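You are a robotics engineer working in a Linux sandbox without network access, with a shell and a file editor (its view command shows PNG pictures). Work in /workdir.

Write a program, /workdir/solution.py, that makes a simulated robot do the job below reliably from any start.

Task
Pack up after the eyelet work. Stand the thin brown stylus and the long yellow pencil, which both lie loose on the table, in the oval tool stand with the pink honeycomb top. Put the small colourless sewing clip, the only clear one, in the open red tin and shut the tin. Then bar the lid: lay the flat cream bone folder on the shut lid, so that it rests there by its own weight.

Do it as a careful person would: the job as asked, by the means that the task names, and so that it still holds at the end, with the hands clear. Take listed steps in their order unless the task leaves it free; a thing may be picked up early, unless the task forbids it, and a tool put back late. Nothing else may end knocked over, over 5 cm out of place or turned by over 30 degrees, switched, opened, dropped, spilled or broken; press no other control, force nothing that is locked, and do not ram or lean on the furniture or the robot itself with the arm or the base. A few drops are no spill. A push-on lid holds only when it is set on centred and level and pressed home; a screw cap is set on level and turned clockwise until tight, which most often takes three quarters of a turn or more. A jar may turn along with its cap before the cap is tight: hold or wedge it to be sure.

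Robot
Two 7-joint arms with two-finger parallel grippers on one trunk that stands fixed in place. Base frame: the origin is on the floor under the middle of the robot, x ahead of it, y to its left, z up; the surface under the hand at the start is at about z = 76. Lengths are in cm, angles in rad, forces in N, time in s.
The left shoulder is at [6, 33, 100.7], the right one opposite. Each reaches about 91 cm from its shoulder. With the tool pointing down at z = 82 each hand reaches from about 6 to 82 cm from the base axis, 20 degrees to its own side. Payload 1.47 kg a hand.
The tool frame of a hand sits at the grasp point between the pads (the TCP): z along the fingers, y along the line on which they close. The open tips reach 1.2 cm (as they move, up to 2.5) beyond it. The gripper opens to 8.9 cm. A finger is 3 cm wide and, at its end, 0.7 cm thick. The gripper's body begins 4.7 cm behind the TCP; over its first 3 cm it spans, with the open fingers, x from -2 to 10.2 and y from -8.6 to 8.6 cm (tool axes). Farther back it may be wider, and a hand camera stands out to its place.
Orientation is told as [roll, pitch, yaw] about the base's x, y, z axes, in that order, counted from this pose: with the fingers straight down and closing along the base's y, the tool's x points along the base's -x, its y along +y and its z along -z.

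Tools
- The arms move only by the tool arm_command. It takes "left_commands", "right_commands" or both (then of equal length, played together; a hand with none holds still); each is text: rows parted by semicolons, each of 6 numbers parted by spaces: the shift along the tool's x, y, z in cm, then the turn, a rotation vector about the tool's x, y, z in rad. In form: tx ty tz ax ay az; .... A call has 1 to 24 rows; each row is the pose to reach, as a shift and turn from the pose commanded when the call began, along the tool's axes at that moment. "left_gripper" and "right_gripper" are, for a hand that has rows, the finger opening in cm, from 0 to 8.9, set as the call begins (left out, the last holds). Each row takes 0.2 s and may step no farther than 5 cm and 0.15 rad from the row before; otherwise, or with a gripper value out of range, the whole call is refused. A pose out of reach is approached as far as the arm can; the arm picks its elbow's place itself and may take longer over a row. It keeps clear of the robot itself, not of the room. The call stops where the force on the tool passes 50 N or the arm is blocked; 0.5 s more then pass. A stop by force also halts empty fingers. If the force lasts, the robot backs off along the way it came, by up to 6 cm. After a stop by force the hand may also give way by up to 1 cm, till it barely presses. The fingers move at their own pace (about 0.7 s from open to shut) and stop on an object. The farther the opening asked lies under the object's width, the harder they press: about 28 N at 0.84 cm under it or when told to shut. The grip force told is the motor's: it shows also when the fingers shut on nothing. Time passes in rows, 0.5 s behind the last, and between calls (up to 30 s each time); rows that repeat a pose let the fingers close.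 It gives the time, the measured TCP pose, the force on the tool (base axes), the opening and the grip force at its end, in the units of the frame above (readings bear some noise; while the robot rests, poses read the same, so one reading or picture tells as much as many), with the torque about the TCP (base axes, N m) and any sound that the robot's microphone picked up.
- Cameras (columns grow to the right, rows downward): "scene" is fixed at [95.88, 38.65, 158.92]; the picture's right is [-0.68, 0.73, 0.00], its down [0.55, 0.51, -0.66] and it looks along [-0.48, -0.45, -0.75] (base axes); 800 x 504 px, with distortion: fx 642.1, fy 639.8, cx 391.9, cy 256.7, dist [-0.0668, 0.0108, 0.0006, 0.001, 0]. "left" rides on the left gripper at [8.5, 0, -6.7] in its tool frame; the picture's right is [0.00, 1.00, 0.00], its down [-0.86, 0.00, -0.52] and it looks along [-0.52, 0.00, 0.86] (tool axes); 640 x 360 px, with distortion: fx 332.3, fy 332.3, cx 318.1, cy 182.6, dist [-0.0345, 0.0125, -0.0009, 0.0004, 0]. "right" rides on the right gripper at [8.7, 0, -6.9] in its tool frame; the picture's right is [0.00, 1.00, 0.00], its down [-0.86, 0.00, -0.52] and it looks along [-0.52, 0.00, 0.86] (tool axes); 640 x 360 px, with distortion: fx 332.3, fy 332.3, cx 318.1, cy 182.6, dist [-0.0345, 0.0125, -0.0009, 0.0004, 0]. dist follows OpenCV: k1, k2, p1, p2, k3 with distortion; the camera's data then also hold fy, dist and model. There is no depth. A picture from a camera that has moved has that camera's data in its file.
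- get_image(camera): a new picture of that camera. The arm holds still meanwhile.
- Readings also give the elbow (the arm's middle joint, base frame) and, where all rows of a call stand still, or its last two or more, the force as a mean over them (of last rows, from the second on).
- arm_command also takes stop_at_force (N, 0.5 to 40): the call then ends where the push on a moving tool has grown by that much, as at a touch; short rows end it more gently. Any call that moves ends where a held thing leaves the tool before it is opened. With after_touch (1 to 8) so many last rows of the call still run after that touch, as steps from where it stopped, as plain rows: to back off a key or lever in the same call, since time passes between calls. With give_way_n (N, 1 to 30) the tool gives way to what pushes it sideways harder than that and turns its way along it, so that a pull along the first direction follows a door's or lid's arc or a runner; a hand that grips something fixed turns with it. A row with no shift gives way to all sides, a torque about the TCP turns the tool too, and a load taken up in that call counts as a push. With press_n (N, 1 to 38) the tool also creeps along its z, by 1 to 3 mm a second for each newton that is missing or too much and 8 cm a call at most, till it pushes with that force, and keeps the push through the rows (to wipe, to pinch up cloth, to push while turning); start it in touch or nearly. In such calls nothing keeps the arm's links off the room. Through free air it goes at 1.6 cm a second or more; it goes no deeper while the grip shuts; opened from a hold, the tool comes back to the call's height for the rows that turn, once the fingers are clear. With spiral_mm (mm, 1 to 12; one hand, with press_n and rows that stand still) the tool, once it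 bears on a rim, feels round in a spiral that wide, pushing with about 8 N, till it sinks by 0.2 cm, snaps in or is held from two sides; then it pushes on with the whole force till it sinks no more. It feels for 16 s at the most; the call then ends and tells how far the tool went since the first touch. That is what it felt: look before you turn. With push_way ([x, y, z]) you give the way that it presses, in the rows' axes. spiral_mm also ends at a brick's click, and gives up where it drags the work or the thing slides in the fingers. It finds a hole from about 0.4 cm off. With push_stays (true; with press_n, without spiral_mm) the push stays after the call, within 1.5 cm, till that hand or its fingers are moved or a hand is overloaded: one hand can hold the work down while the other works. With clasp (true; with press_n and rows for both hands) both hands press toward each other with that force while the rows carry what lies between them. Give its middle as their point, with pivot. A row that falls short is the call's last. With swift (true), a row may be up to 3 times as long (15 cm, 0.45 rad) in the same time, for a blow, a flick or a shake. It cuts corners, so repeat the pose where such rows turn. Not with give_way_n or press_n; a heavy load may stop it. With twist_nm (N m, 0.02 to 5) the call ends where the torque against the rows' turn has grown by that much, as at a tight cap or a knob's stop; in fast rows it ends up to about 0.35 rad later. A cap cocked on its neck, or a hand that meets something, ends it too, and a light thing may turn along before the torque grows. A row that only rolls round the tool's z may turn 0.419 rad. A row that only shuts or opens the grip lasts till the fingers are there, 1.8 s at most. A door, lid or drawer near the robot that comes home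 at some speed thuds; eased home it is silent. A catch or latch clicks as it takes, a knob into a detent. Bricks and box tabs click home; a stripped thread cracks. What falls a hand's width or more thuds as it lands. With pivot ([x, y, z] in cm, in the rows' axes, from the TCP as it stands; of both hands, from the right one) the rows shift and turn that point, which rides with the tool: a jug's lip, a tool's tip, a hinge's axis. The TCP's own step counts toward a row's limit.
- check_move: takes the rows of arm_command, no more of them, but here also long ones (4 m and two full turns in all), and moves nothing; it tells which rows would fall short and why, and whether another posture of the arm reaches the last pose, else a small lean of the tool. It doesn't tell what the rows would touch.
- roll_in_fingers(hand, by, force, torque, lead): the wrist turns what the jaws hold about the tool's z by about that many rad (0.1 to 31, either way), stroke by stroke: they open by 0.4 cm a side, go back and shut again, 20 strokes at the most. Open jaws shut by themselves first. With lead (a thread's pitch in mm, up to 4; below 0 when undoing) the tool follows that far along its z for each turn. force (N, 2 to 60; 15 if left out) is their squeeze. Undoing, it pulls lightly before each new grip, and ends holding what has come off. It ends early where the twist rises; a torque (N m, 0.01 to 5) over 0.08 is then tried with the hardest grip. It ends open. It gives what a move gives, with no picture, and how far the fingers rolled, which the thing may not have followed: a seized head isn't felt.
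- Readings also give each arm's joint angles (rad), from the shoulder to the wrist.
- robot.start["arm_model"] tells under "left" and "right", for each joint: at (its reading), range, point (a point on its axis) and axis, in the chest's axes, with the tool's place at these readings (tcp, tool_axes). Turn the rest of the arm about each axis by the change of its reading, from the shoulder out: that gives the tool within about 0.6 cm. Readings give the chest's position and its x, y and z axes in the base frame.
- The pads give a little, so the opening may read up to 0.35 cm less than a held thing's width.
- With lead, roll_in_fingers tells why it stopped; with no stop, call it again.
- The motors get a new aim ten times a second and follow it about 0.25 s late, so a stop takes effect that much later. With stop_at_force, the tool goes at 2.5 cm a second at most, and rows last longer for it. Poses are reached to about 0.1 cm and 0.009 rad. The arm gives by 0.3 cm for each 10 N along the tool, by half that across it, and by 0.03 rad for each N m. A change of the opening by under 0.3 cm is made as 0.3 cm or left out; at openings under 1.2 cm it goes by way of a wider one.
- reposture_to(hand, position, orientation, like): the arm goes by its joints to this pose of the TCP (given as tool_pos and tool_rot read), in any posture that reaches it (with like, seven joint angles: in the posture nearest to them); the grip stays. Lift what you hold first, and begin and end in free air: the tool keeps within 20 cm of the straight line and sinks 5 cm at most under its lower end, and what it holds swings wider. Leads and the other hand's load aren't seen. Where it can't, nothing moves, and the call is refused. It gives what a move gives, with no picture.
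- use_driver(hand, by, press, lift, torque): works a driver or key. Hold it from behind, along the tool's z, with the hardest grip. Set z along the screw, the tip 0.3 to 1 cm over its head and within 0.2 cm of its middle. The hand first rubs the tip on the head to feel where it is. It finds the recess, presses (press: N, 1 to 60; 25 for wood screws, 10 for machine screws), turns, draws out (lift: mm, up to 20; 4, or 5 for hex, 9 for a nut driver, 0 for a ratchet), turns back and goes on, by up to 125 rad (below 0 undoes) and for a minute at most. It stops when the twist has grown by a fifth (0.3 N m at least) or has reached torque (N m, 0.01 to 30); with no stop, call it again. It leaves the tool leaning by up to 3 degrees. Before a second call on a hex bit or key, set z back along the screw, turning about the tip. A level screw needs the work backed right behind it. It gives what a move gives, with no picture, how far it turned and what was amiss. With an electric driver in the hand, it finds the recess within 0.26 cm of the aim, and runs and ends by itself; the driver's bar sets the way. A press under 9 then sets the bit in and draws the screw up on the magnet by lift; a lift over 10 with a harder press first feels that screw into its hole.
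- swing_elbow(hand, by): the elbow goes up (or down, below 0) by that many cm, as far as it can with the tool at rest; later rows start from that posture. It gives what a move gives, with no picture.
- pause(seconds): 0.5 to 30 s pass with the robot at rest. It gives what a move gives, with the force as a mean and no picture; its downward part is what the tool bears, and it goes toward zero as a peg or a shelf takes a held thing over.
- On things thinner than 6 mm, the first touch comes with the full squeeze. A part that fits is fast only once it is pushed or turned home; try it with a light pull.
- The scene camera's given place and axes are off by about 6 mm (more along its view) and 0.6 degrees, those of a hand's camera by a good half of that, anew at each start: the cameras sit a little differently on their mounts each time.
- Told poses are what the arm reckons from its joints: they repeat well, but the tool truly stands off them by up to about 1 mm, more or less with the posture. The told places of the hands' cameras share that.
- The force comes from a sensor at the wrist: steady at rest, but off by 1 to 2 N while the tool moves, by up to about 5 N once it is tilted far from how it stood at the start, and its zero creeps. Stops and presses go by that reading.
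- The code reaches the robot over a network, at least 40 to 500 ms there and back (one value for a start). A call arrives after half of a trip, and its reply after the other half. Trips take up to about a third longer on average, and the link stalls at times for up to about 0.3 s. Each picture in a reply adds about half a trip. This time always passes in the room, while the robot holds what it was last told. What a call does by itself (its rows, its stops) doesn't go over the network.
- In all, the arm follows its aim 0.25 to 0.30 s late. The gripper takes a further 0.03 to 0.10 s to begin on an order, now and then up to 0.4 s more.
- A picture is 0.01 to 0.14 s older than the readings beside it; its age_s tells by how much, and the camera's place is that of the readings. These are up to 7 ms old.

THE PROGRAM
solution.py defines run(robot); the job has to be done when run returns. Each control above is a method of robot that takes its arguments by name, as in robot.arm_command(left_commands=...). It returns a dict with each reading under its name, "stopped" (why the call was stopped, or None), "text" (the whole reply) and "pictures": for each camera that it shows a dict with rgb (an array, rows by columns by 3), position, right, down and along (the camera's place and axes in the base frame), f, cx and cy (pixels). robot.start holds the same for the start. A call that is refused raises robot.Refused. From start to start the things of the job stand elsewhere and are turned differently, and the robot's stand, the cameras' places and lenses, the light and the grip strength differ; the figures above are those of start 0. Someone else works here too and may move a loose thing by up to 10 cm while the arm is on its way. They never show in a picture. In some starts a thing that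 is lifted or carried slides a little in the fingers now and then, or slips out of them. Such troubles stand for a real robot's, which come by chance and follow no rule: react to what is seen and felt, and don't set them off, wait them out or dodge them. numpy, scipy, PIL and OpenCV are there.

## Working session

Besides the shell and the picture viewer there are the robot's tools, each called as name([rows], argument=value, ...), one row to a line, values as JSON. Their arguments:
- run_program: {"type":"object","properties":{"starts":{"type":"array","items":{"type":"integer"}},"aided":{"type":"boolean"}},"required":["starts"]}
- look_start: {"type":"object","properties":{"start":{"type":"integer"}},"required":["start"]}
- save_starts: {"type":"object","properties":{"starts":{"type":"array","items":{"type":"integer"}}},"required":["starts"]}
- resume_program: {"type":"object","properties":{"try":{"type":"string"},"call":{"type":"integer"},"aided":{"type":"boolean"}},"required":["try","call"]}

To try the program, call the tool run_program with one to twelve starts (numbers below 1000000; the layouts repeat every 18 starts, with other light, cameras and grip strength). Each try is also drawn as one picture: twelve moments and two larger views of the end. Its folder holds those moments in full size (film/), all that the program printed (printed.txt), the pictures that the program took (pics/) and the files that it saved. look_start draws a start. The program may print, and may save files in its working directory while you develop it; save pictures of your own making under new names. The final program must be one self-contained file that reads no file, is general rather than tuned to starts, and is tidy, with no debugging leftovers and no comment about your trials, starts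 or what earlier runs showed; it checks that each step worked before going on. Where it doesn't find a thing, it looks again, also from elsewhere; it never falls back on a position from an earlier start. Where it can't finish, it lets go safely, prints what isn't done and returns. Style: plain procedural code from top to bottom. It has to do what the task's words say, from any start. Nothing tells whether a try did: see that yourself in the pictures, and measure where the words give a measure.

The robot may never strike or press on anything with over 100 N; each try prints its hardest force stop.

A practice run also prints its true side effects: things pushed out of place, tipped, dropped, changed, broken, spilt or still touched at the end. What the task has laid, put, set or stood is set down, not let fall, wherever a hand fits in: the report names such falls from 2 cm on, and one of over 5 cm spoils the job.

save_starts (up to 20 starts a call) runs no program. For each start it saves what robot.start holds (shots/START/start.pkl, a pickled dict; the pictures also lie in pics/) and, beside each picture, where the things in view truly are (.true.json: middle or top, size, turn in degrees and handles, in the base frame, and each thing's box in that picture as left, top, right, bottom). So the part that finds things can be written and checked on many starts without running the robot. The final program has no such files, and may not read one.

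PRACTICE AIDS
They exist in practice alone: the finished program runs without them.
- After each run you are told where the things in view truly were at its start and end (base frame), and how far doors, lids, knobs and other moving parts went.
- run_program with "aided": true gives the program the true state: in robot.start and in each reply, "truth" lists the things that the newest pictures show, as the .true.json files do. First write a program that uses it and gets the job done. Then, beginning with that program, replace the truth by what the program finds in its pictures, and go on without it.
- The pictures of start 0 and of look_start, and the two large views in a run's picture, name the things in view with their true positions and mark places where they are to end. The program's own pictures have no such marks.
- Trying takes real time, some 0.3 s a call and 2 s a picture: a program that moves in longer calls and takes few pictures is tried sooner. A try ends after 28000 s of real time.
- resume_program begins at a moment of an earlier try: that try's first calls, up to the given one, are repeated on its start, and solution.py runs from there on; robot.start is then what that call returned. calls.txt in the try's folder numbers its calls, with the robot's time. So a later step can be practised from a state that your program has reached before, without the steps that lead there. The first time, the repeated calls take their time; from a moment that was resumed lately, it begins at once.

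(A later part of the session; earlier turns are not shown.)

run_program(starts=[232,233,234,235,236,237,238,239,240,241,242,243])

```text
start 232: the program ran to its end; ended at 404 s after 193 calls; force stops 0; side effects: none; picture: runs/056_start232/film.png
truly, at the start (base frame, cm): pencil middle [37.5, -21.8, 76.4], turned -90.0 degrees; tool stand middle [55.0, -8.0, 77.7], turned -90.0 degrees; embossing stylus middle [36.0, -0.9, 76.3], turned -90.0 degrees; sewing clip middle [51.0, 22.0, 76.3], turned -90.0 degrees; eyelet tin middle [50.0, 10.0, 76.5], turned -90.0 degrees; tin lid middle [50.0, 15.4, 80.4], turned to 115.0 degrees (shut 0.0, open 115.0); bone folder middle [73.6, -16.1, 76.5], turned -174.0 degrees; eyelet middle [50.3, 7.8, 76.3], turned -53.0 degrees; eyelet middle [50.7, 8.9, 76.3], turned -53.0 degrees; eyelet middle [48.8, 10.0, 76.3], turned -53.0 degrees; clip jaw middle [51.0, 21.8, 76.6], turned to -0.0 degrees (shut 0.0, open 32.0); eyelet middle [50.9, 11.1, 76.3], turned -53.0 degrees; eyelet middle [50.0, 12.2, 76.3], turned -53.0 degrees; pear card middle [72.5, -21.8, 77.6], turned 23.0 degrees; glue bottle middle [75.1, 1.4, 78.2], turned 146.0 degrees; clip jaw middle [71.9, 5.2, 76.8], turned to 2.0 degrees (shut 0.0, open 32.0)
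truly, at the end (base frame, cm): pencil middle [55.1, -10.9, 83.9], turned 166.0 degrees; tool stand middle [55.0, -8.0, 77.7], turned -90.0 degrees; embossing stylus middle [54.3, -5.4, 82.9], turned -171.0 degrees; eyelet tin middle [50.0, 9.9, 76.5], turned -89.0 degrees; tin lid middle [50.0, 9.9, 77.2], turned to 1.0 degrees (shut 0.0, open 115.0); bone folder middle [50.0, 9.9, 77.6], turned -134.0 degrees; plain gift tag middle [63.3, 36.5, 76.0], turned 121.0 degrees; rubber stamp middle [65.0, -56.0, 79.2], turned -80.0 degrees
truly, parts that move: tin lid turns from 0 (shut) to 115 (open) degrees: 115 at the start, 0.1 to 115 on the way, 1 at the end; clip jaw turns from 0 (shut) to 32 (open) degrees: -0 at the start, -0 to -0 on the way, -0 at the end; clip jaw turns from 0 (shut) to 32 (open) degrees: 2 at the start, 2 to 2 on the way, 2 at the end; clip jaw turns from 0 (shut) to 32 (open) degrees: -0 at the start, -0 to 2 on the way, -0 at the end; tag end turns from 0 (shut) to 80 (open) degrees: 0 at the start, 0 to 0 on the way, -0 at the end; tag end turns from 0 (shut) to 80 (open) degrees: 0 at the start, 0 to 0 on the way, 0 at the end; tag end turns from 0 (shut) to 80 (open) degrees: 0 at the start, 0 to 0 on the way, 0 at the end; booklet cover turns from 0 (shut) to 178 (open) degrees: -0 at the start, -0 to -0 on the way, -0 at the end
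Done: stand the stylus in the stand
Done: stand the pencil in the stand
Trouble: the fingers have lost the clip
Done: put the clip in the tin
Done: shut the tin
Trouble: the fingers have lost the folder
Done: lay the folder on the lid

start 233: the program ran to its end; ended at 342 s after 165 calls; force stops 0; side effects: none; picture: runs/056_start233/film.png
truly, at the start (base frame, cm): pencil middle [32.5, -31.8, 76.4], turned -90.0 degrees; tool stand middle [50.0, -18.0, 77.7], turned -90.0 degrees; embossing stylus middle [31.0, -10.9, 76.3], turned -90.0 degrees; sewing clip middle [46.0, 12.0, 76.3], turned -90.0 degrees; eyelet tin middle [45.0, 0.0, 76.5], turned -90.0 degrees; tin lid middle [45.0, 5.4, 80.4], turned to 115.0 degrees (shut 0.0, open 115.0); bone folder middle [68.6, -26.1, 76.5], turned -174.0 degrees; clip jaw middle [46.0, 11.8, 76.6], turned to -0.0 degrees (shut 0.0, open 32.0); eyelet middle [45.0, 2.2, 76.3], turned -53.0 degrees; eyelet middle [45.9, 1.1, 76.3], turned -53.0 degrees; eyelet middle [43.8, 0.0, 76.3], turned -53.0 degrees; eyelet middle [45.7, -1.1, 76.3], turned -53.0 degrees; eyelet middle [45.3, -2.2, 76.3], turned -53.0 degrees; plain gift tag middle [58.3, 26.5, 76.0], turned 121.0 degrees; tag end middle [60.6, 27.9, 76.0], turned to 0.0 degrees (shut 0.0, open 80.0); clip jaw middle [66.9, -4.8, 76.8], turned to 2.0 degrees (shut 0.0, open 32.0)
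truly, at the end (base frame, cm): pencil middle [50.1, -20.8, 83.9], turned 139.0 degrees; tool stand middle [50.0, -18.0, 77.7], turned -90.0 degrees; embossing stylus middle [49.3, -15.4, 82.9], turned -166.0 degrees; eyelet tin middle [45.0, -0.1, 76.5], turned -90.0 degrees; tin lid middle [45.0, -0.1, 77.2], turned to 1.0 degrees (shut 0.0, open 115.0); bone folder middle [45.1, 0.0, 77.6], turned -136.0 degrees; plain gift tag middle [58.3, 26.5, 76.0], turned 121.0 degrees; pear card middle [67.5, -31.8, 77.6], turned 23.0 degrees; rubber stamp middle [60.0, -66.0, 79.2], turned -80.0 degrees; ruler middle [71.6, -42.1, 76.2], turned -33.0 degrees
truly, parts that move: tin lid turns from 0 (shut) to 115 (open) degrees: 115 at the start, 0.2 to 115 on the way, 1 at the end; clip jaw turns from 0 (shut) to 32 (open) degrees: -0 at the start, -0 to -0 on the way, -0 at the end; tag end turns from 0 (shut) to 80 (open) degrees: 0 at the start, 0 to 0 on the way, -0 at the end; clip jaw turns from 0 (shut) to 32 (open) degrees: 2 at the start, 2 to 2 on the way, 2 at the end; clip jaw turns from 0 (shut) to 32 (open) degrees: -0 at the start, -0 to 2 on the way, -0 at the end; tag end turns from 0 (shut) to 80 (open) degrees: 0 at the start, 0 to 0 on the way, 0 at the end; tag end turns from 0 (shut) to 80 (open) degrees: 0 at the start, 0 to 0 on the way, 0 at the end; booklet cover turns from 0 (shut) to 178 (open) degrees: -0 at the start, -0 to -0 on the way, -0 at the end
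Done: stand the stylus in the stand
Done: stand the pencil in the stand
Done: put the clip in the tin
Done: shut the tin
Done: lay the folder on the lid

start 234: the program ran to its end; ended at 355 s after 171 calls; force stops 0; side effects: none; picture: runs/056_start234/film.png
truly, at the start (base frame, cm): pencil middle [42.5, -21.8, 76.4], turned -90.0 degrees; tool stand middle [60.0, -8.0, 77.7], turned -90.0 degrees; embossing stylus middle [41.0, -0.9, 76.3], turned -90.0 degrees; sewing clip middle [56.0, 22.0, 76.3], turned -90.0 degrees; eyelet tin middle [55.0, 10.0, 76.5], turned -90.0 degrees; tin lid middle [55.0, 15.4, 80.4], turned to 115.0 degrees (shut 0.0, open 115.0); bone folder middle [78.6, -16.1, 76.5], turned -174.0 degrees; clip jaw middle [56.0, 21.8, 76.6], turned to -0.0 degrees (shut 0.0, open 32.0); eyelet middle [55.0, 12.2, 76.3], turned -53.0 degrees; eyelet middle [53.8, 10.0, 76.3], turned -53.0 degrees; eyelet middle [55.9, 11.1, 76.3], turned -53.0 degrees; eyelet middle [55.7, 8.9, 76.3], turned -53.0 degrees; eyelet middle [55.3, 7.8, 76.3], turned -53.0 degrees; plain gift tag middle [68.3, 36.5, 76.0], turned 121.0 degrees; tag end middle [70.6, 37.9, 76.0], turned to 0.0 degrees (shut 0.0, open 80.0); pear card middle [77.5, -21.8, 77.6], turned 23.0 degrees
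truly, at the end (base frame, cm): pencil middle [60.1, -10.8, 83.9], turned 163.0 degrees; tool stand middle [60.0, -8.0, 77.7], turned -90.0 degrees; embossing stylus middle [59.2, -5.3, 82.9], turned -167.0 degrees; eyelet tin middle [55.1, 9.9, 76.5], turned -90.0 degrees; tin lid middle [55.1, 9.9, 77.2], turned to 1.1 degrees (shut 0.0, open 115.0); bone folder middle [55.2, 10.1, 77.6], turned -135.0 degrees
truly, parts that move: tin lid turns from 0 (shut) to 115 (open) degrees: 115 at the start, 0.1 to 115 on the way, 1.1 at the end; clip jaw turns from 0 (shut) to 32 (open) degrees: -0 at the start, -0 to 2 on the way, -0 at the end; tag end turns from 0 (shut) to 80 (open) degrees: 0 at the start, 0 to 0 on the way, -0 at the end; clip jaw turns from 0 (shut) to 32 (open) degrees: -0 at the start, -0 to -0 on the way, -0 at the end; clip jaw turns from 0 (shut) to 32 (open) degrees: 2 at the start, 2 to 2 on the way, 2 at the end; booklet cover turns from 0 (shut) to 178 (open) degrees: -0 at the start, -0 to -0 on the way, -0 at the end; clip jaw turns from 0 (shut) to 32 (open) degrees: -0 at the start, -0 to -0 on the way, -0 at the end; clip jaw turns from 0 (shut) to 32 (open) degrees: -0 at the start, -0 to -0 on the way, -0 at the end
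Done: stand the stylus in the stand
Done: stand the pencil in the stand
Trouble: the fingers have lost the clip
Done: put the clip in the tin
Done: shut the tin
Done: lay the folder on the lid

start 235: the program ran to its end; ended at 384 s after 177 calls; force stops 0; side effects: none; picture: runs/056_start235/film.png
truly, at the start (base frame, cm): pencil middle [32.5, -16.8, 76.4], turned -90.0 degrees; tool stand middle [50.0, -3.0, 77.7], turned -90.0 degrees; embossing stylus middle [31.0, 4.1, 76.3], turned -90.0 degrees; sewing clip middle [46.0, 27.0, 76.3], turned -90.0 degrees; eyelet tin middle [45.0, 15.0, 76.5], turned -90.0 degrees; tin lid middle [45.0, 20.4, 80.4], turned to 115.0 degrees (shut 0.0, open 115.0); bone folder middle [68.6, -11.1, 76.5], turned -174.0 degrees; clip jaw middle [46.0, 26.8, 76.6], turned to -0.0 degrees (shut 0.0, open 32.0); eyelet middle [45.0, 17.2, 76.3], turned -53.0 degrees; eyelet middle [43.8, 15.0, 76.3], turned -53.0 degrees; eyelet middle [45.9, 16.1, 76.3], turned -53.0 degrees; eyelet middle [45.7, 13.9, 76.3], turned -53.0 degrees; eyelet middle [45.3, 12.8, 76.3], turned -53.0 degrees; pear card middle [67.5, -16.8, 77.6], turned 23.0 degrees; offcut card middle [67.9, -22.1, 76.0], turned 19.0 degrees; glue bottle middle [70.1, 6.4, 78.2], turned 146.0 degrees
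truly, at the end (base frame, cm): pencil middle [50.1, -5.8, 83.9], turned 177.0 degrees; tool stand middle [50.0, -3.0, 77.7], turned -90.0 degrees; embossing stylus middle [49.2, -0.4, 82.9], turned -160.0 degrees; eyelet tin middle [45.0, 15.0, 76.5], turned -90.0 degrees; tin lid middle [45.0, 15.0, 77.2], turned to 1.0 degrees (shut 0.0, open 115.0); bone folder middle [45.4, 15.0, 77.6], turned -179.0 degrees; plain gift tag middle [58.3, 41.5, 76.0], turned 121.0 degrees; tag end middle [60.6, 42.9, 76.0], turned to 0.0 degrees (shut 0.0, open 80.0); rubber stamp middle [60.0, -51.0, 79.2], turned -80.0 degrees; plain gift tag middle [61.0, 51.2, 76.0], turned 38.0 degrees; tag end middle [62.6, 49.1, 76.0], turned to 0.0 degrees (shut 0.0, open 80.0); title card middle [60.0, -63.0, 76.0], turned -94.0 degrees; offcut card middle [67.9, -22.1, 76.0], turned 19.0 degrees; eraser middle [71.0, -47.0, 76.6], turned -20.0 degrees; pear card middle [67.5, -16.8, 77.6], turned 23.0 degrees; ruler middle [71.6, -27.1, 76.2], turned -33.0 degrees
truly, parts that move: tin lid turns from 0 (shut) to 115 (open) degrees: 115 at the start, 0.1 to 115 on the way, 1 at the end; clip jaw turns from 0 (shut) to 32 (open) degrees: -0 at the start, -0 to 2 on the way, -0 at the end; clip jaw turns from 0 (shut) to 32 (open) degrees: -0 at the start, -0 to -0 on the way, -0 at the end; clip jaw turns from 0 (shut) to 32 (open) degrees: 2 at the start, 2 to 2 on the way, 2 at the end; tag end turns from 0 (shut) to 80 (open) degrees: 0 at the start, 0 to 0 on the way, -0 at the end; booklet cover turns from 0 (shut) to 178 (open) degrees: -0 at the start, -0 to -0 on the way, -0 at the end; clip jaw turns from 0 (shut) to 32 (open) degrees: 0 at the start, 0 to 0 on the way, 0 at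 the end; clip jaw turns from 0 (shut) to 32 (open) degrees: 0 at the start, 0 to 0 on the way, 0 at the end
Done: stand the stylus in the stand
Done: stand the pencil in the stand
Trouble: the fingers have lost the clip
Done: put the clip in the tin
Done: shut the tin
Done: lay the folder on the lid

start 236: the program ran to its end; ended at 338 s after 161 calls; force stops 0; side effects: none; picture: runs/056_start236/film.png
truly, at the start (base frame, cm): pencil middle [37.5, -16.7, 76.4], turned -90.0 degrees; tool stand middle [55.0, -3.0, 77.7], turned -90.0 degrees; embossing stylus middle [36.0, 4.1, 76.3], turned -90.0 degrees; sewing clip middle [51.0, 27.0, 76.3], turned -90.0 degrees; eyelet tin middle [50.0, 15.0, 76.5], turned -90.0 degrees; tin lid middle [50.0, 20.4, 80.4], turned to 115.0 degrees (shut 0.0, open 115.0); bone folder middle [73.6, -11.1, 76.5], turned -174.0 degrees; clip jaw middle [51.0, 26.8, 76.6], turned to -0.0 degrees (shut 0.0, open 32.0); eyelet middle [50.0, 17.2, 76.3], turned -53.0 degrees; eyelet middle [48.8, 15.0, 76.3], turned -53.0 degrees; eyelet middle [50.9, 16.1, 76.3], turned -53.0 degrees; eyelet middle [50.7, 13.9, 76.3], turned -53.0 degrees; eyelet middle [50.3, 12.8, 76.3], turned -53.0 degrees; pear card middle [72.5, -16.8, 77.6], turned 23.0 degrees; offcut card middle [72.9, -22.1, 76.0], turned 19.0 degrees; plain gift tag middle [63.2, 41.5, 76.0], turned 121.0 degrees
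truly, at the end (base frame, cm): pencil middle [55.0, -5.8, 83.9], turned 171.0 degrees; tool stand middle [55.0, -3.0, 77.7], turned -90.0 degrees; embossing stylus middle [54.3, -0.3, 82.9], turned -161.0 degrees; eyelet tin middle [50.2, 14.6, 76.5], turned -88.0 degrees; tin lid middle [50.2, 14.6, 77.2], turned to 0.9 degrees (shut 0.0, open 115.0); bone folder middle [50.3, 15.0, 77.5], turned -132.0 degrees; plain gift tag middle [63.2, 41.5, 76.0], turned 121.0 degrees; tag end middle [65.6, 42.9, 76.0], turned to 0.0 degrees (shut 0.0, open 80.0); plain gift tag middle [66.0, 51.2, 76.0], turned 38.0 degrees; tag end middle [67.6, 49.1, 76.0], turned to 0.0 degrees (shut 0.0, open 80.0)
truly, parts that move: tin lid turns from 0 (shut) to 115 (open) degrees: 115 at the start, 0.4 to 115 on the way, 0.9 at the end; clip jaw turns from 0 (shut) to 32 (open) degrees: -0 at the start, -0 to 2 on the way, -0 at the end; tag end turns from 0 (shut) to 80 (open) degrees: 0 at the start, 0 to 0 on the way, -0 at the end; clip jaw turns from 0 (shut) to 32 (open) degrees: -0 at the start, -0 to -0 on the way, -0 at the end; clip jaw turns from 0 (shut) to 32 (open) degrees: 2 at the start, 2 to 2 on the way, 2 at the end; booklet cover turns from 0 (shut) to 178 (open) degrees: -0 at the start, -0 to -0 on the way, -0 at the end; pliers handle turns from 0 (shut) to 8 (open) degrees: -0 at the start, -0 to -0 on the way, -0 at the end; clip jaw turns from 0 (shut) to 32 (open) degrees: 0.1 at the start, 0.1 to 0.1 on the way, 0.1 at the end
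Done: stand the stylus in the stand
Done: stand the pencil in the stand
Done: put the clip in the tin
Done: shut the tin
Done: lay the folder on the lid

start 237: the program ran to its end; ended at 337 s after 162 calls; force stops 0; side effects: none; picture: runs/056_start237/film.png
truly, at the start (base frame, cm): pencil middle [32.5, -31.8, 76.4], turned -90.0 degrees; tool stand middle [50.0, -18.0, 77.7], turned -90.0 degrees; embossing stylus middle [31.0, -10.9, 76.3], turned -90.0 degrees; sewing clip middle [46.0, 12.0, 76.3], turned -90.0 degrees; eyelet tin middle [45.0, 0.0, 76.5], turned -90.0 degrees; tin lid middle [45.0, 5.4, 80.4], turned to 115.0 degrees (shut 0.0, open 115.0); bone folder middle [68.6, -26.1, 76.5], turned -174.0 degrees; clip jaw middle [46.0, 11.8, 76.6], turned to -0.0 degrees (shut 0.0, open 32.0); eyelet middle [45.0, 2.2, 76.3], turned -53.0 degrees; eyelet middle [43.8, 0.0, 76.3], turned -53.0 degrees; eyelet middle [45.9, 1.1, 76.3], turned -53.0 degrees; eyelet middle [45.7, -1.1, 76.3], turned -53.0 degrees; eyelet middle [45.3, -2.2, 76.3], turned -53.0 degrees; plain gift tag middle [58.3, 26.5, 76.0], turned 121.0 degrees; pear card middle [67.5, -31.8, 77.6], turned 23.0 degrees; glue bottle middle [70.1, -8.6, 78.2], turned 146.0 degrees
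truly, at the end (base frame, cm): pencil middle [50.1, -20.9, 83.9], turned 139.0 degrees; tool stand middle [50.0, -18.0, 77.7], turned -90.0 degrees; embossing stylus middle [50.3, -15.4, 82.9], turned 174.0 degrees; sewing clip middle [43.6, -2.0, 76.7], turned -134.0 degrees; eyelet tin middle [45.0, 0.0, 76.5], turned -90.0 degrees; tin lid middle [45.0, 0.0, 77.2], turned to 1.0 degrees (shut 0.0, open 115.0); bone folder middle [45.2, 0.2, 77.6], turned -135.0 degrees; plain gift tag middle [58.3, 26.5, 76.0], turned 121.0 degrees; plain gift tag middle [61.0, 36.2, 76.0], turned 38.0 degrees; tag end middle [60.6, 27.9, 76.0], turned to 0.0 degrees (shut 0.0, open 80.0); tag end middle [62.6, 34.1, 76.0], turned to 0.0 degrees (shut 0.0, open 80.0); album page middle [62.5, 46.5, 76.0], turned -73.0 degrees; pear card middle [67.5, -31.7, 77.5], turned 22.0 degrees; offcut card middle [67.9, -37.1, 76.0], turned 19.0 degrees; rubber stamp middle [60.0, -66.0, 79.2], turned -80.0 degrees; clip jaw middle [43.5, -2.1, 77.0], turned to -0.0 degrees (shut 0.0, open 32.0)
truly, parts that move: tin lid turns from 0 (shut) to 115 (open) degrees: 115 at the start, 0.1 to 115 on the way, 1 at the end; clip jaw turns from 0 (shut) to 32 (open) degrees: -0 at the start, -0 to 2 on the way, -0 at the end; tag end turns from 0 (shut) to 80 (open) degrees: 0 at the start, 0 to 0 on the way, 0 at the end; tag end turns from 0 (shut) to 80 (open) degrees: 0 at the start, 0 to 0 on the way, 0 at the end; booklet cover turns from 0 (shut) to 178 (open) degrees: -0 at the start, -0 to -0 on the way, -0 at the end; tag end turns from 0 (shut) to 80 (open) degrees: -0 at the start, -0 to -0 on the way, 0 at the end; clip jaw turns from 0 (shut) to 32 (open) degrees: 2 at the start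, 2 to 2.2 on the way, 2.2 at the end; clip jaw turns from 0 (shut) to 32 (open) degrees: 2.1 at the start, 2.1 to 2.1 on the way, 2.1 at the end
Done: stand the stylus in the stand
Done: stand the pencil in the stand
Done: put the clip in the tin
Done: shut the tin
Done: lay the folder on the lid

start 238: the program ran to its end; ended at 349 s after 162 calls; force stops 0; side effects: none; picture: runs/056_start238/film.png
truly, at the start (base frame, cm): pencil middle [37.5, -11.8, 76.4], turned -90.0 degrees; tool stand middle [55.0, 2.0, 77.7], turned -90.0 degrees; embossing stylus middle [36.0, 9.1, 76.3], turned -90.0 degrees; sewing clip middle [51.0, 32.0, 76.3], turned -90.0 degrees; eyelet tin middle [50.0, 20.0, 76.5], turned -90.0 degrees; tin lid middle [50.0, 25.4, 80.4], turned to 115.0 degrees (shut 0.0, open 115.0); bone folder middle [73.6, -6.1, 76.5], turned -174.0 degrees; clip jaw middle [51.0, 31.8, 76.6], turned to -0.0 degrees (shut 0.0, open 32.0); eyelet middle [50.3, 17.8, 76.3], turned -53.0 degrees; eyelet middle [50.0, 22.2, 76.3], turned -53.0 degrees; eyelet middle [48.8, 20.0, 76.3], turned -53.0 degrees; eyelet middle [50.9, 21.1, 76.3], turned -53.0 degrees; pear card middle [72.5, -11.8, 77.6], turned 23.0 degrees; eyelet middle [50.7, 18.9, 76.3], turned -53.0 degrees; offcut card middle [72.9, -17.1, 76.0], turned 19.0 degrees; glue bottle middle [75.1, 11.4, 78.2], turned 146.0 degrees
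truly, at the end (base frame, cm): pencil middle [55.0, -0.9, 83.9], turned 179.0 degrees; tool stand middle [55.0, 2.0, 77.7], turned -90.0 degrees; embossing stylus middle [54.2, 4.6, 82.9], turned -158.0 degrees; eyelet tin middle [50.0, 19.9, 76.5], turned -90.0 degrees; tin lid middle [50.0, 19.9, 77.2], turned to 0.8 degrees (shut 0.0, open 115.0); bone folder middle [50.2, 19.9, 77.6], turned -179.0 degrees; plain gift tag middle [63.3, 46.5, 76.0], turned 121.0 degrees; rubber stamp middle [65.0, -46.0, 79.2], turned -80.0 degrees; tag end middle [65.6, 47.9, 76.0], turned to 0.0 degrees (shut 0.0, open 80.0); plain gift tag middle [66.0, 56.2, 76.0], turned 38.0 degrees; title card middle [65.0, -58.0, 76.0], turned -94.0 degrees; tag end middle [67.6, 54.1, 76.0], turned to 0.0 degrees (shut 0.0, open 80.0)
truly, parts that move: tin lid turns from 0 (shut) to 115 (open) degrees: 115 at the start, 0.3 to 115 on the way, 0.8 at the end; clip jaw turns from 0 (shut) to 32 (open) degrees: -0 at the start, -0 to 2 on the way, -0 at the end; tag end turns from 0 (shut) to 80 (open) degrees: 0 at the start, 0 to 0 on the way, -0 at the end; clip jaw turns from 0 (shut) to 32 (open) degrees: -0 at the start, -0 to -0 on the way, -0 at the end; clip jaw turns from 0 (shut) to 32 (open) degrees: 2 at the start, 2 to 2 on the way, 2 at the end; booklet cover turns from 0 (shut) to 178 (open) degrees: -0 at the start, -0 to -0 on the way, -0 at the end; pliers handle turns from 0 (shut) to 8 (open) degrees: -0 at the start, -0 to -0 on the way, -0 at the end; clip jaw turns from 0 (shut) to 32 (open) degrees: 0.1 at the start, 0.1 to 0.1 on the way, 0.1 at the end
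Done: stand the stylus in the stand
Done: stand the pencil in the stand
Done: put the clip in the tin
Done: shut the tin
Done: lay the folder on the lid

start 239: the program ran to its end; ended at 426 s after 173 calls; force stops 0; side effects: none; picture: runs/056_start239/film.png
truly, at the start (base frame, cm): pencil middle [42.5, -11.7, 76.4], turned -90.0 degrees; tool stand middle [60.0, 2.0, 77.7], turned -90.0 degrees; embossing stylus middle [41.0, 9.1, 76.3], turned -90.0 degrees; sewing clip middle [56.0, 32.0, 76.3], turned -90.0 degrees; eyelet tin middle [55.0, 20.0, 76.5], turned -90.0 degrees; tin lid middle [55.0, 25.4, 80.4], turned to 115.0 degrees (shut 0.0, open 115.0); bone folder middle [78.6, -6.1, 76.5], turned -174.0 degrees; clip jaw middle [56.0, 31.8, 76.6], turned to -0.0 degrees (shut 0.0, open 32.0); eyelet middle [55.0, 22.2, 76.3], turned -53.0 degrees; eyelet middle [53.8, 20.0, 76.3], turned -53.0 degrees; eyelet middle [55.9, 21.1, 76.3], turned -53.0 degrees; eyelet middle [55.7, 18.9, 76.3], turned -53.0 degrees; eyelet middle [55.3, 17.8, 76.3], turned -53.0 degrees; plain gift tag middle [68.2, 46.5, 76.0], turned 121.0 degrees; tag end middle [70.6, 47.9, 76.0], turned to 0.0 degrees (shut 0.0, open 80.0); clip jaw middle [76.9, 15.2, 76.8], turned to 2.0 degrees (shut 0.0, open 32.0)
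truly, at the end (base frame, cm): pencil middle [59.9, -0.8, 83.9], turned 175.0 degrees; tool stand middle [60.0, 2.0, 77.7], turned -90.0 degrees; embossing stylus middle [59.2, 4.6, 82.9], turned -176.0 degrees; eyelet tin middle [55.1, 19.9, 76.5], turned -90.0 degrees; tin lid middle [55.1, 19.9, 77.2], turned to 1.0 degrees (shut 0.0, open 115.0); bone folder middle [55.1, 19.9, 77.6], turned -179.0 degrees; plain gift tag middle [68.2, 46.5, 76.0], turned 121.0 degrees; rubber stamp middle [70.0, -46.0, 79.2], turned -80.0 degrees; tag end middle [70.6, 47.9, 76.0], turned to 0.0 degrees (shut 0.0, open 80.0)
truly, parts that move: tin lid turns from 0 (shut) to 115 (open) degrees: 115 at the start, 0.1 to 115 on the way, 1 at the end; clip jaw turns from 0 (shut) to 32 (open) degrees: -0 at the start, -0 to -0 on the way, -0 at the end; tag end turns from 0 (shut) to 80 (open) degrees: 0 at the start, 0 to 0 on the way, 0 at the end; clip jaw turns from 0 (shut) to 32 (open) degrees: 2 at the start, 2 to 2 on the way, 2 at the end; clip jaw turns from 0 (shut) to 32 (open) degrees: -0 at the start, -0 to 2 on the way, -0 at the end; booklet cover turns from 0 (shut) to 178 (open) degrees: -0 at the start, -0 to -0 on the way, -0 at the end; pliers handle turns from 0 (shut) to 8 (open) degrees: -0 at the start, -0 to -0 on the way, -0 at the end; clip jaw turns from 0 (shut) to 32 (open) degrees: -0 at the start, -0 to -0 on the way, -0 at the end
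Done: stand the stylus in the stand
Done: stand the pencil in the stand
Trouble: the fingers have lost the clip
Done: put the clip in the tin
Done: shut the tin
Done: lay the folder on the lid

start 240: the program ran to its end; ended at 352 s after 155 calls; force stops 0; side effects: none; picture: runs/056_start240/film.png
truly, at the start (base frame, cm): pencil middle [37.5, -21.8, 76.4], turned -90.0 degrees; tool stand middle [55.0, -8.0, 77.7], turned -90.0 degrees; embossing stylus middle [36.0, -0.9, 76.3], turned -90.0 degrees; sewing clip middle [51.0, 22.0, 76.3], turned -90.0 degrees; eyelet tin middle [50.0, 10.0, 76.5], turned -90.0 degrees; tin lid middle [50.0, 15.4, 80.4], turned to 115.0 degrees (shut 0.0, open 115.0); bone folder middle [73.6, -16.1, 76.5], turned -174.0 degrees; clip jaw middle [51.0, 21.8, 76.6], turned to -0.0 degrees (shut 0.0, open 32.0); eyelet middle [50.0, 12.2, 76.3], turned -53.0 degrees; eyelet middle [48.8, 10.0, 76.3], turned -53.0 degrees; eyelet middle [50.9, 11.1, 76.3], turned -53.0 degrees; eyelet middle [50.7, 8.9, 76.3], turned -53.0 degrees; eyelet middle [50.3, 7.8, 76.3], turned -53.0 degrees; pear card middle [72.5, -21.8, 77.6], turned 23.0 degrees; plain gift tag middle [63.3, 36.5, 76.0], turned 121.0 degrees; offcut card middle [72.9, -27.1, 76.0], turned 19.0 degrees
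truly, at the end (base frame, cm): pencil middle [55.0, -10.9, 83.9], turned 165.0 degrees; tool stand middle [55.0, -8.0, 77.7], turned -90.0 degrees; embossing stylus middle [54.3, -5.4, 82.9], turned -168.0 degrees; eyelet tin middle [50.0, 9.8, 76.5], turned -90.0 degrees; tin lid middle [50.0, 9.8, 77.2], turned to 1.1 degrees (shut 0.0, open 115.0); bone folder middle [50.2, 10.0, 77.6], turned -135.0 degrees; plain gift tag middle [63.3, 36.5, 76.0], turned 121.0 degrees; tag end middle [65.6, 37.9, 76.0], turned to 0.0 degrees (shut 0.0, open 80.0); plain gift tag middle [66.0, 46.2, 76.0], turned 38.0 degrees; tag end middle [67.6, 44.1, 76.0], turned to 0.0 degrees (shut 0.0, open 80.0); rubber stamp middle [65.0, -56.0, 79.2], turned -80.0 degrees; album page middle [67.5, 56.5, 76.0], turned -73.0 degrees
truly, parts that move: tin lid turns from 0 (shut) to 115 (open) degrees: 115 at the start, 0 to 115 on the way, 1.1 at the end; clip jaw turns from 0 (shut) to 32 (open) degrees: -0 at the start, -0 to 2 on the way, -0 at the end; tag end turns from 0 (shut) to 80 (open) degrees: 0 at the start, 0 to 0 on the way, -0 at the end; clip jaw turns from 0 (shut) to 32 (open) degrees: -0 at the start, -0 to -0 on the way, -0 at the end; clip jaw turns from 0 (shut) to 32 (open) degrees: 2 at the start, 2 to 2.2 on the way, 2.2 at the end; tag end turns from 0 (shut) to 80 (open) degrees: 0 at the start, 0 to 0 on the way, 0 at the end; tag end turns from 0 (shut) to 80 (open) degrees: 0 at the start, 0 to 0 on the way, 0 at the end; booklet cover turns from 0 (shut) to 178 (open) degrees: -0 at the start, -0 to -0 on the way, -0 at the end
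Done: stand the stylus in the stand
Done: stand the pencil in the stand
Done: put the clip in the tin
Done: shut the tin
Done: lay the folder on the lid

start 241: the program ran to its end; ended at 325 s after 155 calls; force stops 0; side effects: none; picture: runs/056_start241/film.png
truly, at the start (base frame, cm): pencil middle [37.5, -26.8, 76.4], turned -90.0 degrees; tool stand middle [55.0, -13.0, 77.7], turned -90.0 degrees; embossing stylus middle [36.0, -5.9, 76.3], turned -90.0 degrees; sewing clip middle [51.0, 17.0, 76.3], turned -90.0 degrees; eyelet tin middle [50.0, 5.0, 76.5], turned -90.0 degrees; tin lid middle [50.0, 10.4, 80.4], turned to 115.0 degrees (shut 0.0, open 115.0); bone folder middle [73.6, -21.1, 76.5], turned -174.0 degrees; clip jaw middle [51.0, 16.8, 76.6], turned to -0.0 degrees (shut 0.0, open 32.0); eyelet middle [50.0, 7.2, 76.3], turned -53.0 degrees; eyelet middle [48.8, 5.0, 76.3], turned -53.0 degrees; eyelet middle [50.9, 6.1, 76.3], turned -53.0 degrees; eyelet middle [50.7, 3.9, 76.3], turned -53.0 degrees; eyelet middle [50.3, 2.8, 76.3], turned -53.0 degrees
truly, at the end (base frame, cm): pencil middle [55.1, -15.7, 83.9], turned 159.0 degrees; tool stand middle [55.0, -13.0, 77.7], turned -90.0 degrees; embossing stylus middle [54.2, -10.3, 82.9], turned 177.0 degrees; eyelet tin middle [50.0, 4.9, 76.5], turned -90.0 degrees; tin lid middle [50.0, 4.9, 77.2], turned to 1.0 degrees (shut 0.0, open 115.0); bone folder middle [50.1, 5.1, 77.6], turned -137.0 degrees; plain gift tag middle [63.3, 31.5, 76.0], turned 121.0 degrees; tag end middle [65.6, 32.9, 76.0], turned to 0.0 degrees (shut 0.0, open 80.0); plain gift tag middle [66.0, 41.2, 76.0], turned 38.0 degrees; tag end middle [67.6, 39.1, 76.0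], turned to 0.0 degrees (shut 0.0, open 80.0); album page middle [67.5, 51.5, 76.0], turned -73.0 degrees; rubber stamp middle [65.0, -61.0, 79.2], turned -80.0 degrees
truly, parts that move: tin lid turns from 0 (shut) to 115 (open) degrees: 115 at the start, 0.1 to 115 on the way, 1 at the end; clip jaw turns from 0 (shut) to 32 (open) degrees: -0 at the start, -0 to 2 on the way, -0 at the end; tag end turns from 0 (shut) to 80 (open) degrees: 0 at the start, 0 to 0 on the way, 0 at the end; tag end turns from 0 (shut) to 80 (open) degrees: 0 at the start, 0 to 0 on the way, 0 at the end; clip jaw turns from 0 (shut) to 32 (open) degrees: 2 at the start, 2 to 2 on the way, 2 at the end; booklet cover turns from 0 (shut) to 178 (open) degrees: -0 at the start, -0 to -0 on the way, -0 at the end; clip jaw turns from 0 (shut) to 32 (open) degrees: 2.1 at the start, 2.1 to 2.1 on the way, 2.1 at the end; clip jaw turns from 0 (shut) to 32 (open) degrees: -0 at the start, -0 to -0 on the way, -0 at the end
Done: stand the stylus in the stand
Done: stand the pencil in the stand
Done: put the clip in the tin
Done: shut the tin
Done: lay the folder on the lid

start 242: the program ran to its end; ended at 335 s after 152 calls; force stops 0; side effects: none; picture: runs/056_start242/film.png
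truly, at the start (base frame, cm): pencil middle [32.5, -21.8, 76.4], turned -90.0 degrees; tool stand middle [50.0, -8.0, 77.7], turned -90.0 degrees; embossing stylus middle [31.0, -0.9, 76.3], turned -90.0 degrees; sewing clip middle [46.0, 22.0, 76.3], turned -90.0 degrees; eyelet tin middle [45.0, 10.0, 76.5], turned -90.0 degrees; tin lid middle [45.0, 15.4, 80.4], turned to 115.0 degrees (shut 0.0, open 115.0); bone folder middle [68.6, -16.1, 76.5], turned -174.0 degrees; eyelet middle [45.0, 12.2, 76.3], turned -53.0 degrees; clip jaw middle [46.0, 21.8, 76.6], turned to -0.0 degrees (shut 0.0, open 32.0); eyelet middle [43.8, 10.0, 76.3], turned -53.0 degrees; eyelet middle [45.9, 11.1, 76.3], turned -53.0 degrees; eyelet middle [45.7, 8.9, 76.3], turned -53.0 degrees; eyelet middle [45.3, 7.8, 76.3], turned -53.0 degrees; glue bottle middle [70.1, 1.4, 78.2], turned 146.0 degrees
truly, at the end (base frame, cm): pencil middle [50.7, -10.2, 83.6], turned 177.0 degrees; tool stand middle [50.0, -8.0, 77.7], turned -90.0 degrees; embossing stylus middle [49.1, -5.0, 82.8], turned -160.0 degrees; eyelet tin middle [45.1, 9.9, 76.5], turned -90.0 degrees; tin lid middle [45.1, 9.9, 77.2], turned to 1.0 degrees (shut 0.0, open 115.0); bone folder middle [45.0, 9.9, 77.6], turned -135.0 degrees; plain gift tag middle [58.3, 36.5, 76.0], turned 121.0 degrees; tag end middle [60.6, 37.9, 76.0], turned to 0.0 degrees (shut 0.0, open 80.0); plain gift tag middle [61.0, 46.2, 76.0], turned 38.0 degrees; tag end middle [62.6, 44.1, 76.0], turned to 0.0 degrees (shut 0.0, open 80.0); rubber stamp middle [60.0, -56.0, 79.2], turned -80.0 degrees; album page middle [62.5, 56.5, 76.0], turned -73.0 degrees; offcut card middle [67.9, -27.1, 76.0], turned 19.0 degrees; pear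 card middle [67.5, -21.8, 77.6], turned 22.0 degrees; garden photo middle [70.5, 38.5, 76.0], turned -109.0 degrees; ruler middle [71.6, -32.1, 76.2], turned -33.0 degrees
truly, parts that move: tin lid turns from 0 (shut) to 115 (open) degrees: 115 at the start, 0.1 to 115 on the way, 1 at the end; clip jaw turns from 0 (shut) to 32 (open) degrees: -0 at the start, -0 to 2 on the way, -0 at the end; clip jaw turns from 0 (shut) to 32 (open) degrees: -0 at the start, -0 to -0 on the way, -0 at the end; clip jaw turns from 0 (shut) to 32 (open) degrees: 2 at the start, 2 to 2 on the way, 2 at the end; tag end turns from 0 (shut) to 80 (open) degrees: 0 at the start, 0 to 0 on the way, 0 at the end; tag end turns from 0 (shut) to 80 (open) degrees: 0 at the start, 0 to 0 on the way, 0 at the end; tag end turns from 0 (shut) to 80 (open) degrees: 0 at the start, 0 to 0 on the way, 0 at the end; booklet cover turns from 0 (shut) to 178 (open) degrees: -0 at the start, -0 to -0 on the way, -0 at the end
Done: stand the stylus in the stand
Done: stand the pencil in the stand
Done: put the clip in the tin
Done: shut the tin
Done: lay the folder on the lid

start 243: the program ran to its end; ended at 436 s after 199 calls; force stops 0; side effects: none; picture: runs/056_start243/film.png
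truly, at the start (base frame, cm): pencil middle [32.5, -16.8, 76.4], turned -90.0 degrees; tool stand middle [50.0, -3.0, 77.7], turned -90.0 degrees; embossing stylus middle [31.0, 4.1, 76.3], turned -90.0 degrees; sewing clip middle [46.0, 27.0, 76.3], turned -90.0 degrees; eyelet tin middle [45.0, 15.0, 76.5], turned -90.0 degrees; tin lid middle [45.0, 20.4, 80.4], turned to 115.0 degrees (shut 0.0, open 115.0); bone folder middle [68.6, -11.1, 76.5], turned -174.0 degrees; plain gift tag middle [58.3, 41.5, 76.0], turned 121.0 degrees; tag end middle [60.6, 42.9, 76.0], turned to 0.0 degrees (shut 0.0, open 80.0); clip jaw middle [46.0, 26.8, 76.6], turned to -0.0 degrees (shut 0.0, open 32.0); tag end middle [62.6, 49.1, 76.0], turned to 0.0 degrees (shut 0.0, open 80.0); plain gift tag middle [61.0, 51.2, 76.0], turned 38.0 degrees; garden photo middle [70.5, 43.5, 76.0], turned -109.0 degrees; eyelet middle [45.0, 17.2, 76.3], turned -53.0 degrees; album page middle [62.5, 61.5, 76.0], turned -73.0 degrees; beach photo middle [72.0, 52.5, 76.0], turned -66.0 degrees
truly, at the end (base frame, cm): pencil middle [49.9, -5.8, 83.9], turned 177.0 degrees; tool stand middle [50.0, -3.0, 77.7], turned -90.0 degrees; embossing stylus middle [49.3, -0.4, 82.9], turned -178.0 degrees; eyelet tin middle [45.0, 15.0, 76.5], turned -90.0 degrees; tin lid middle [45.0, 15.0, 77.2], turned to 0.8 degrees (shut 0.0, open 115.0); bone folder middle [44.9, 14.9, 77.6], turned 180.0 degrees; rubber stamp middle [60.0, -51.0, 79.2], turned -80.0 degrees; title card middle [60.0, -63.0, 76.0], turned -94.0 degrees; eraser middle [71.0, -47.0, 76.6], turned -20.0 degrees; pear card middle [67.5, -16.8, 77.6], turned 23.0 degrees
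truly, parts that move: tin lid turns from 0 (shut) to 115 (open) degrees: 115 at the start, 0.4 to 115 on the way, 0.8 at the end; tag end turns from 0 (shut) to 80 (open) degrees: 0 at the start, 0 to 0 on the way, 0 at the end; clip jaw turns from 0 (shut) to 32 (open) degrees: -0 at the start, -0 to 2 on the way, -0 at the end; tag end turns from 0 (shut) to 80 (open) degrees: 0 at the start, 0 to 0 on the way, 0 at the end; clip jaw turns from 0 (shut) to 32 (open) degrees: -0 at the start, -0 to -0 on the way, -0 at the end; tag end turns from 0 (shut) to 80 (open) degrees: 0 at the start, 0 to 0 on the way, -0 at the end; clip jaw turns from 0 (shut) to 32 (open) degrees: 2 at the start, 2 to 2 on the way, 2 at the end; booklet cover turns from 0 (shut) to 178 (open) degrees: -0 at the start, -0 to -0 on the way, -0 at the end
Done: stand the stylus in the stand
Done: stand the pencil in the stand
Trouble: the fingers have lost the clip
Done: put the clip in the tin
Done: shut the tin
Done: lay the folder on the lid
```

```bash
cd /workdir && python dev/sheet.py 056 && python - <<'E'
import cv2,glob,numpy as np
t=[]
for r in sorted(glob.glob('runs/056_start*')):
    im=cv2.imread(sorted(glob.glob(r+'/film/*.png'))[-1]); im=cv2.resize(im,(426,266),interpolation=cv2.INTER_AREA)
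    cv2.putText(im,r[-3:],(5,20),0,0.7,(0,255,255),2); t.append(im)
cv2.imwrite('/tmp/w.png',np.vstack([np.hstack(t[i:i+3]) for i in range(0,12,3)]))
E
cmp solution.py dev/final_v2b.py && echo unchanged
```

```text
unchanged
```

View /tmp/v.png

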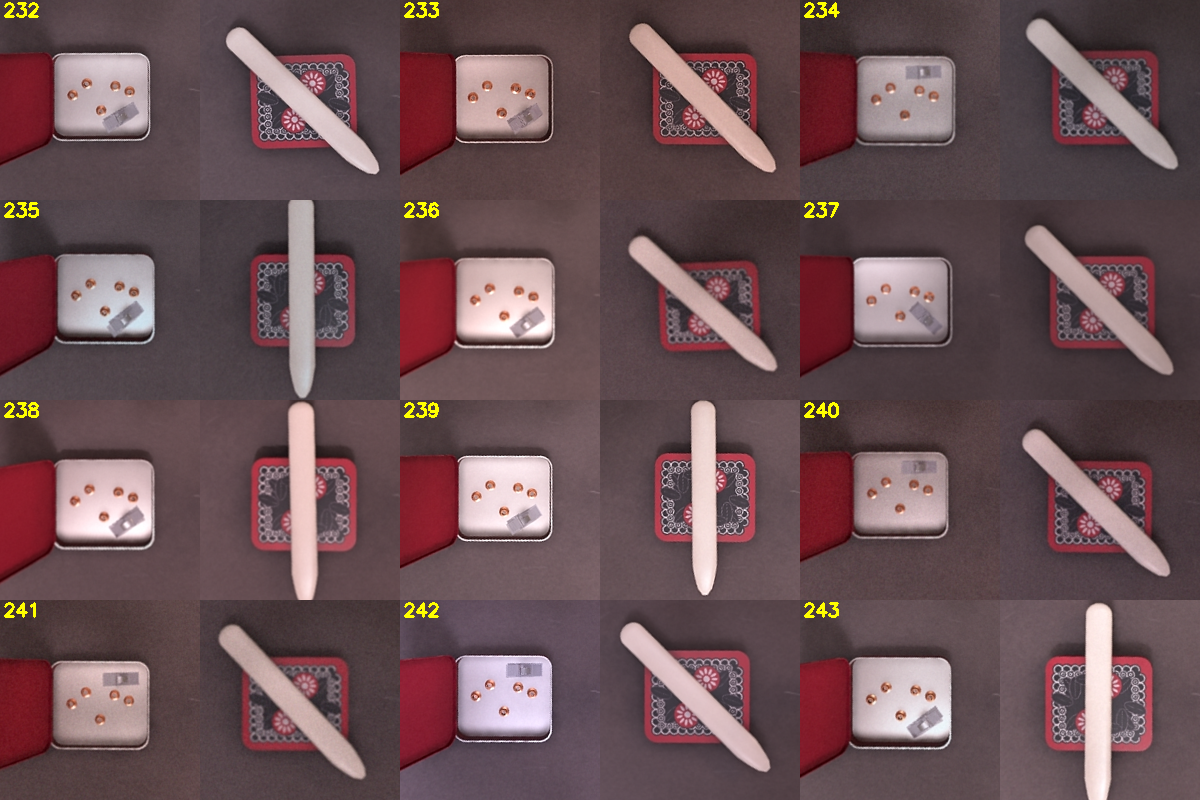

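View /tmp/w.png

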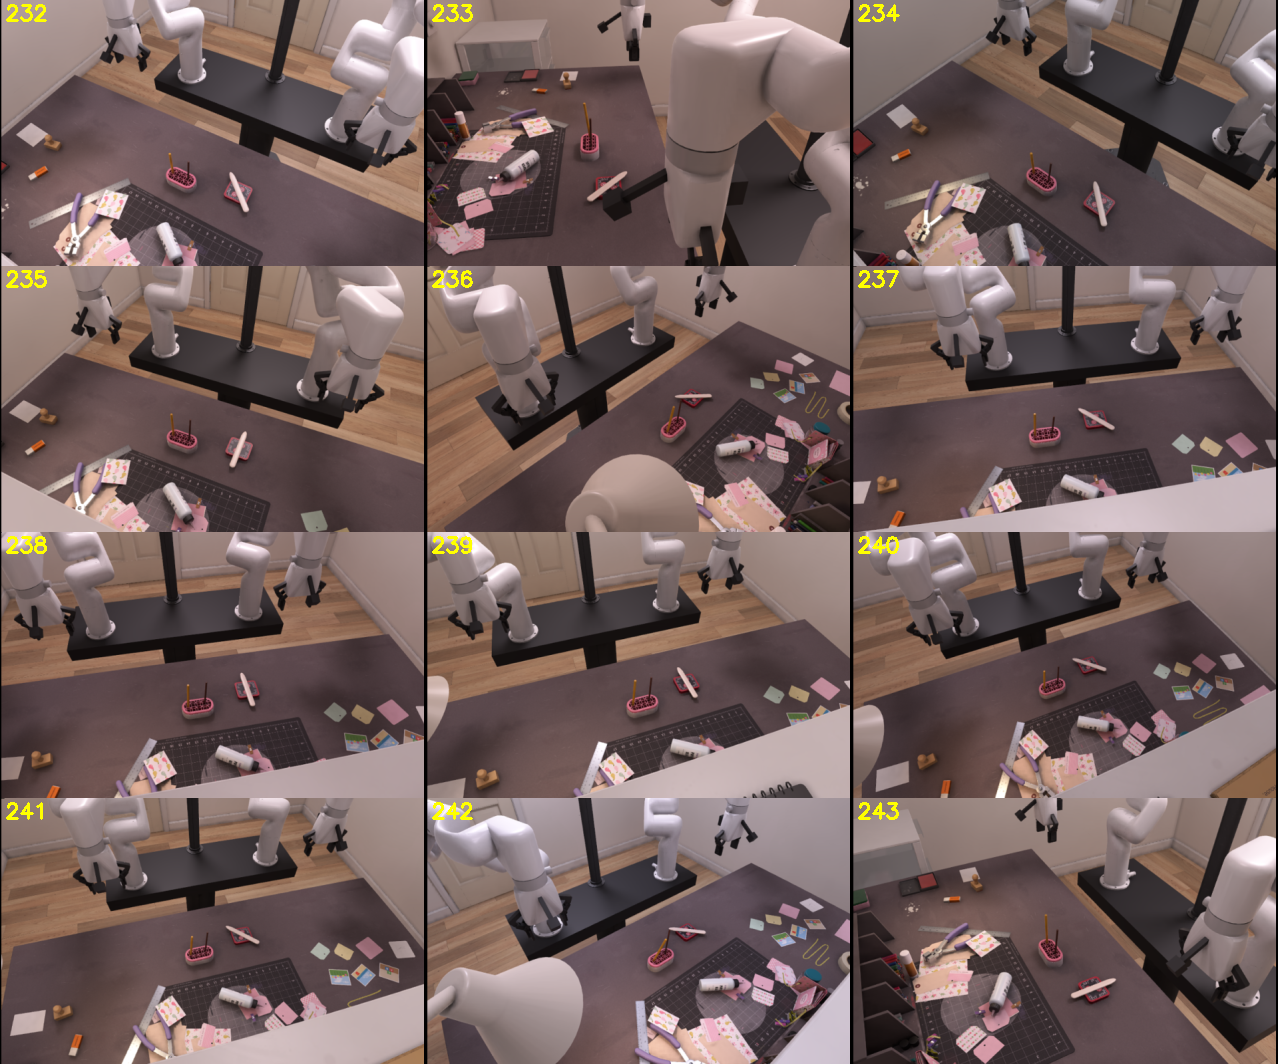

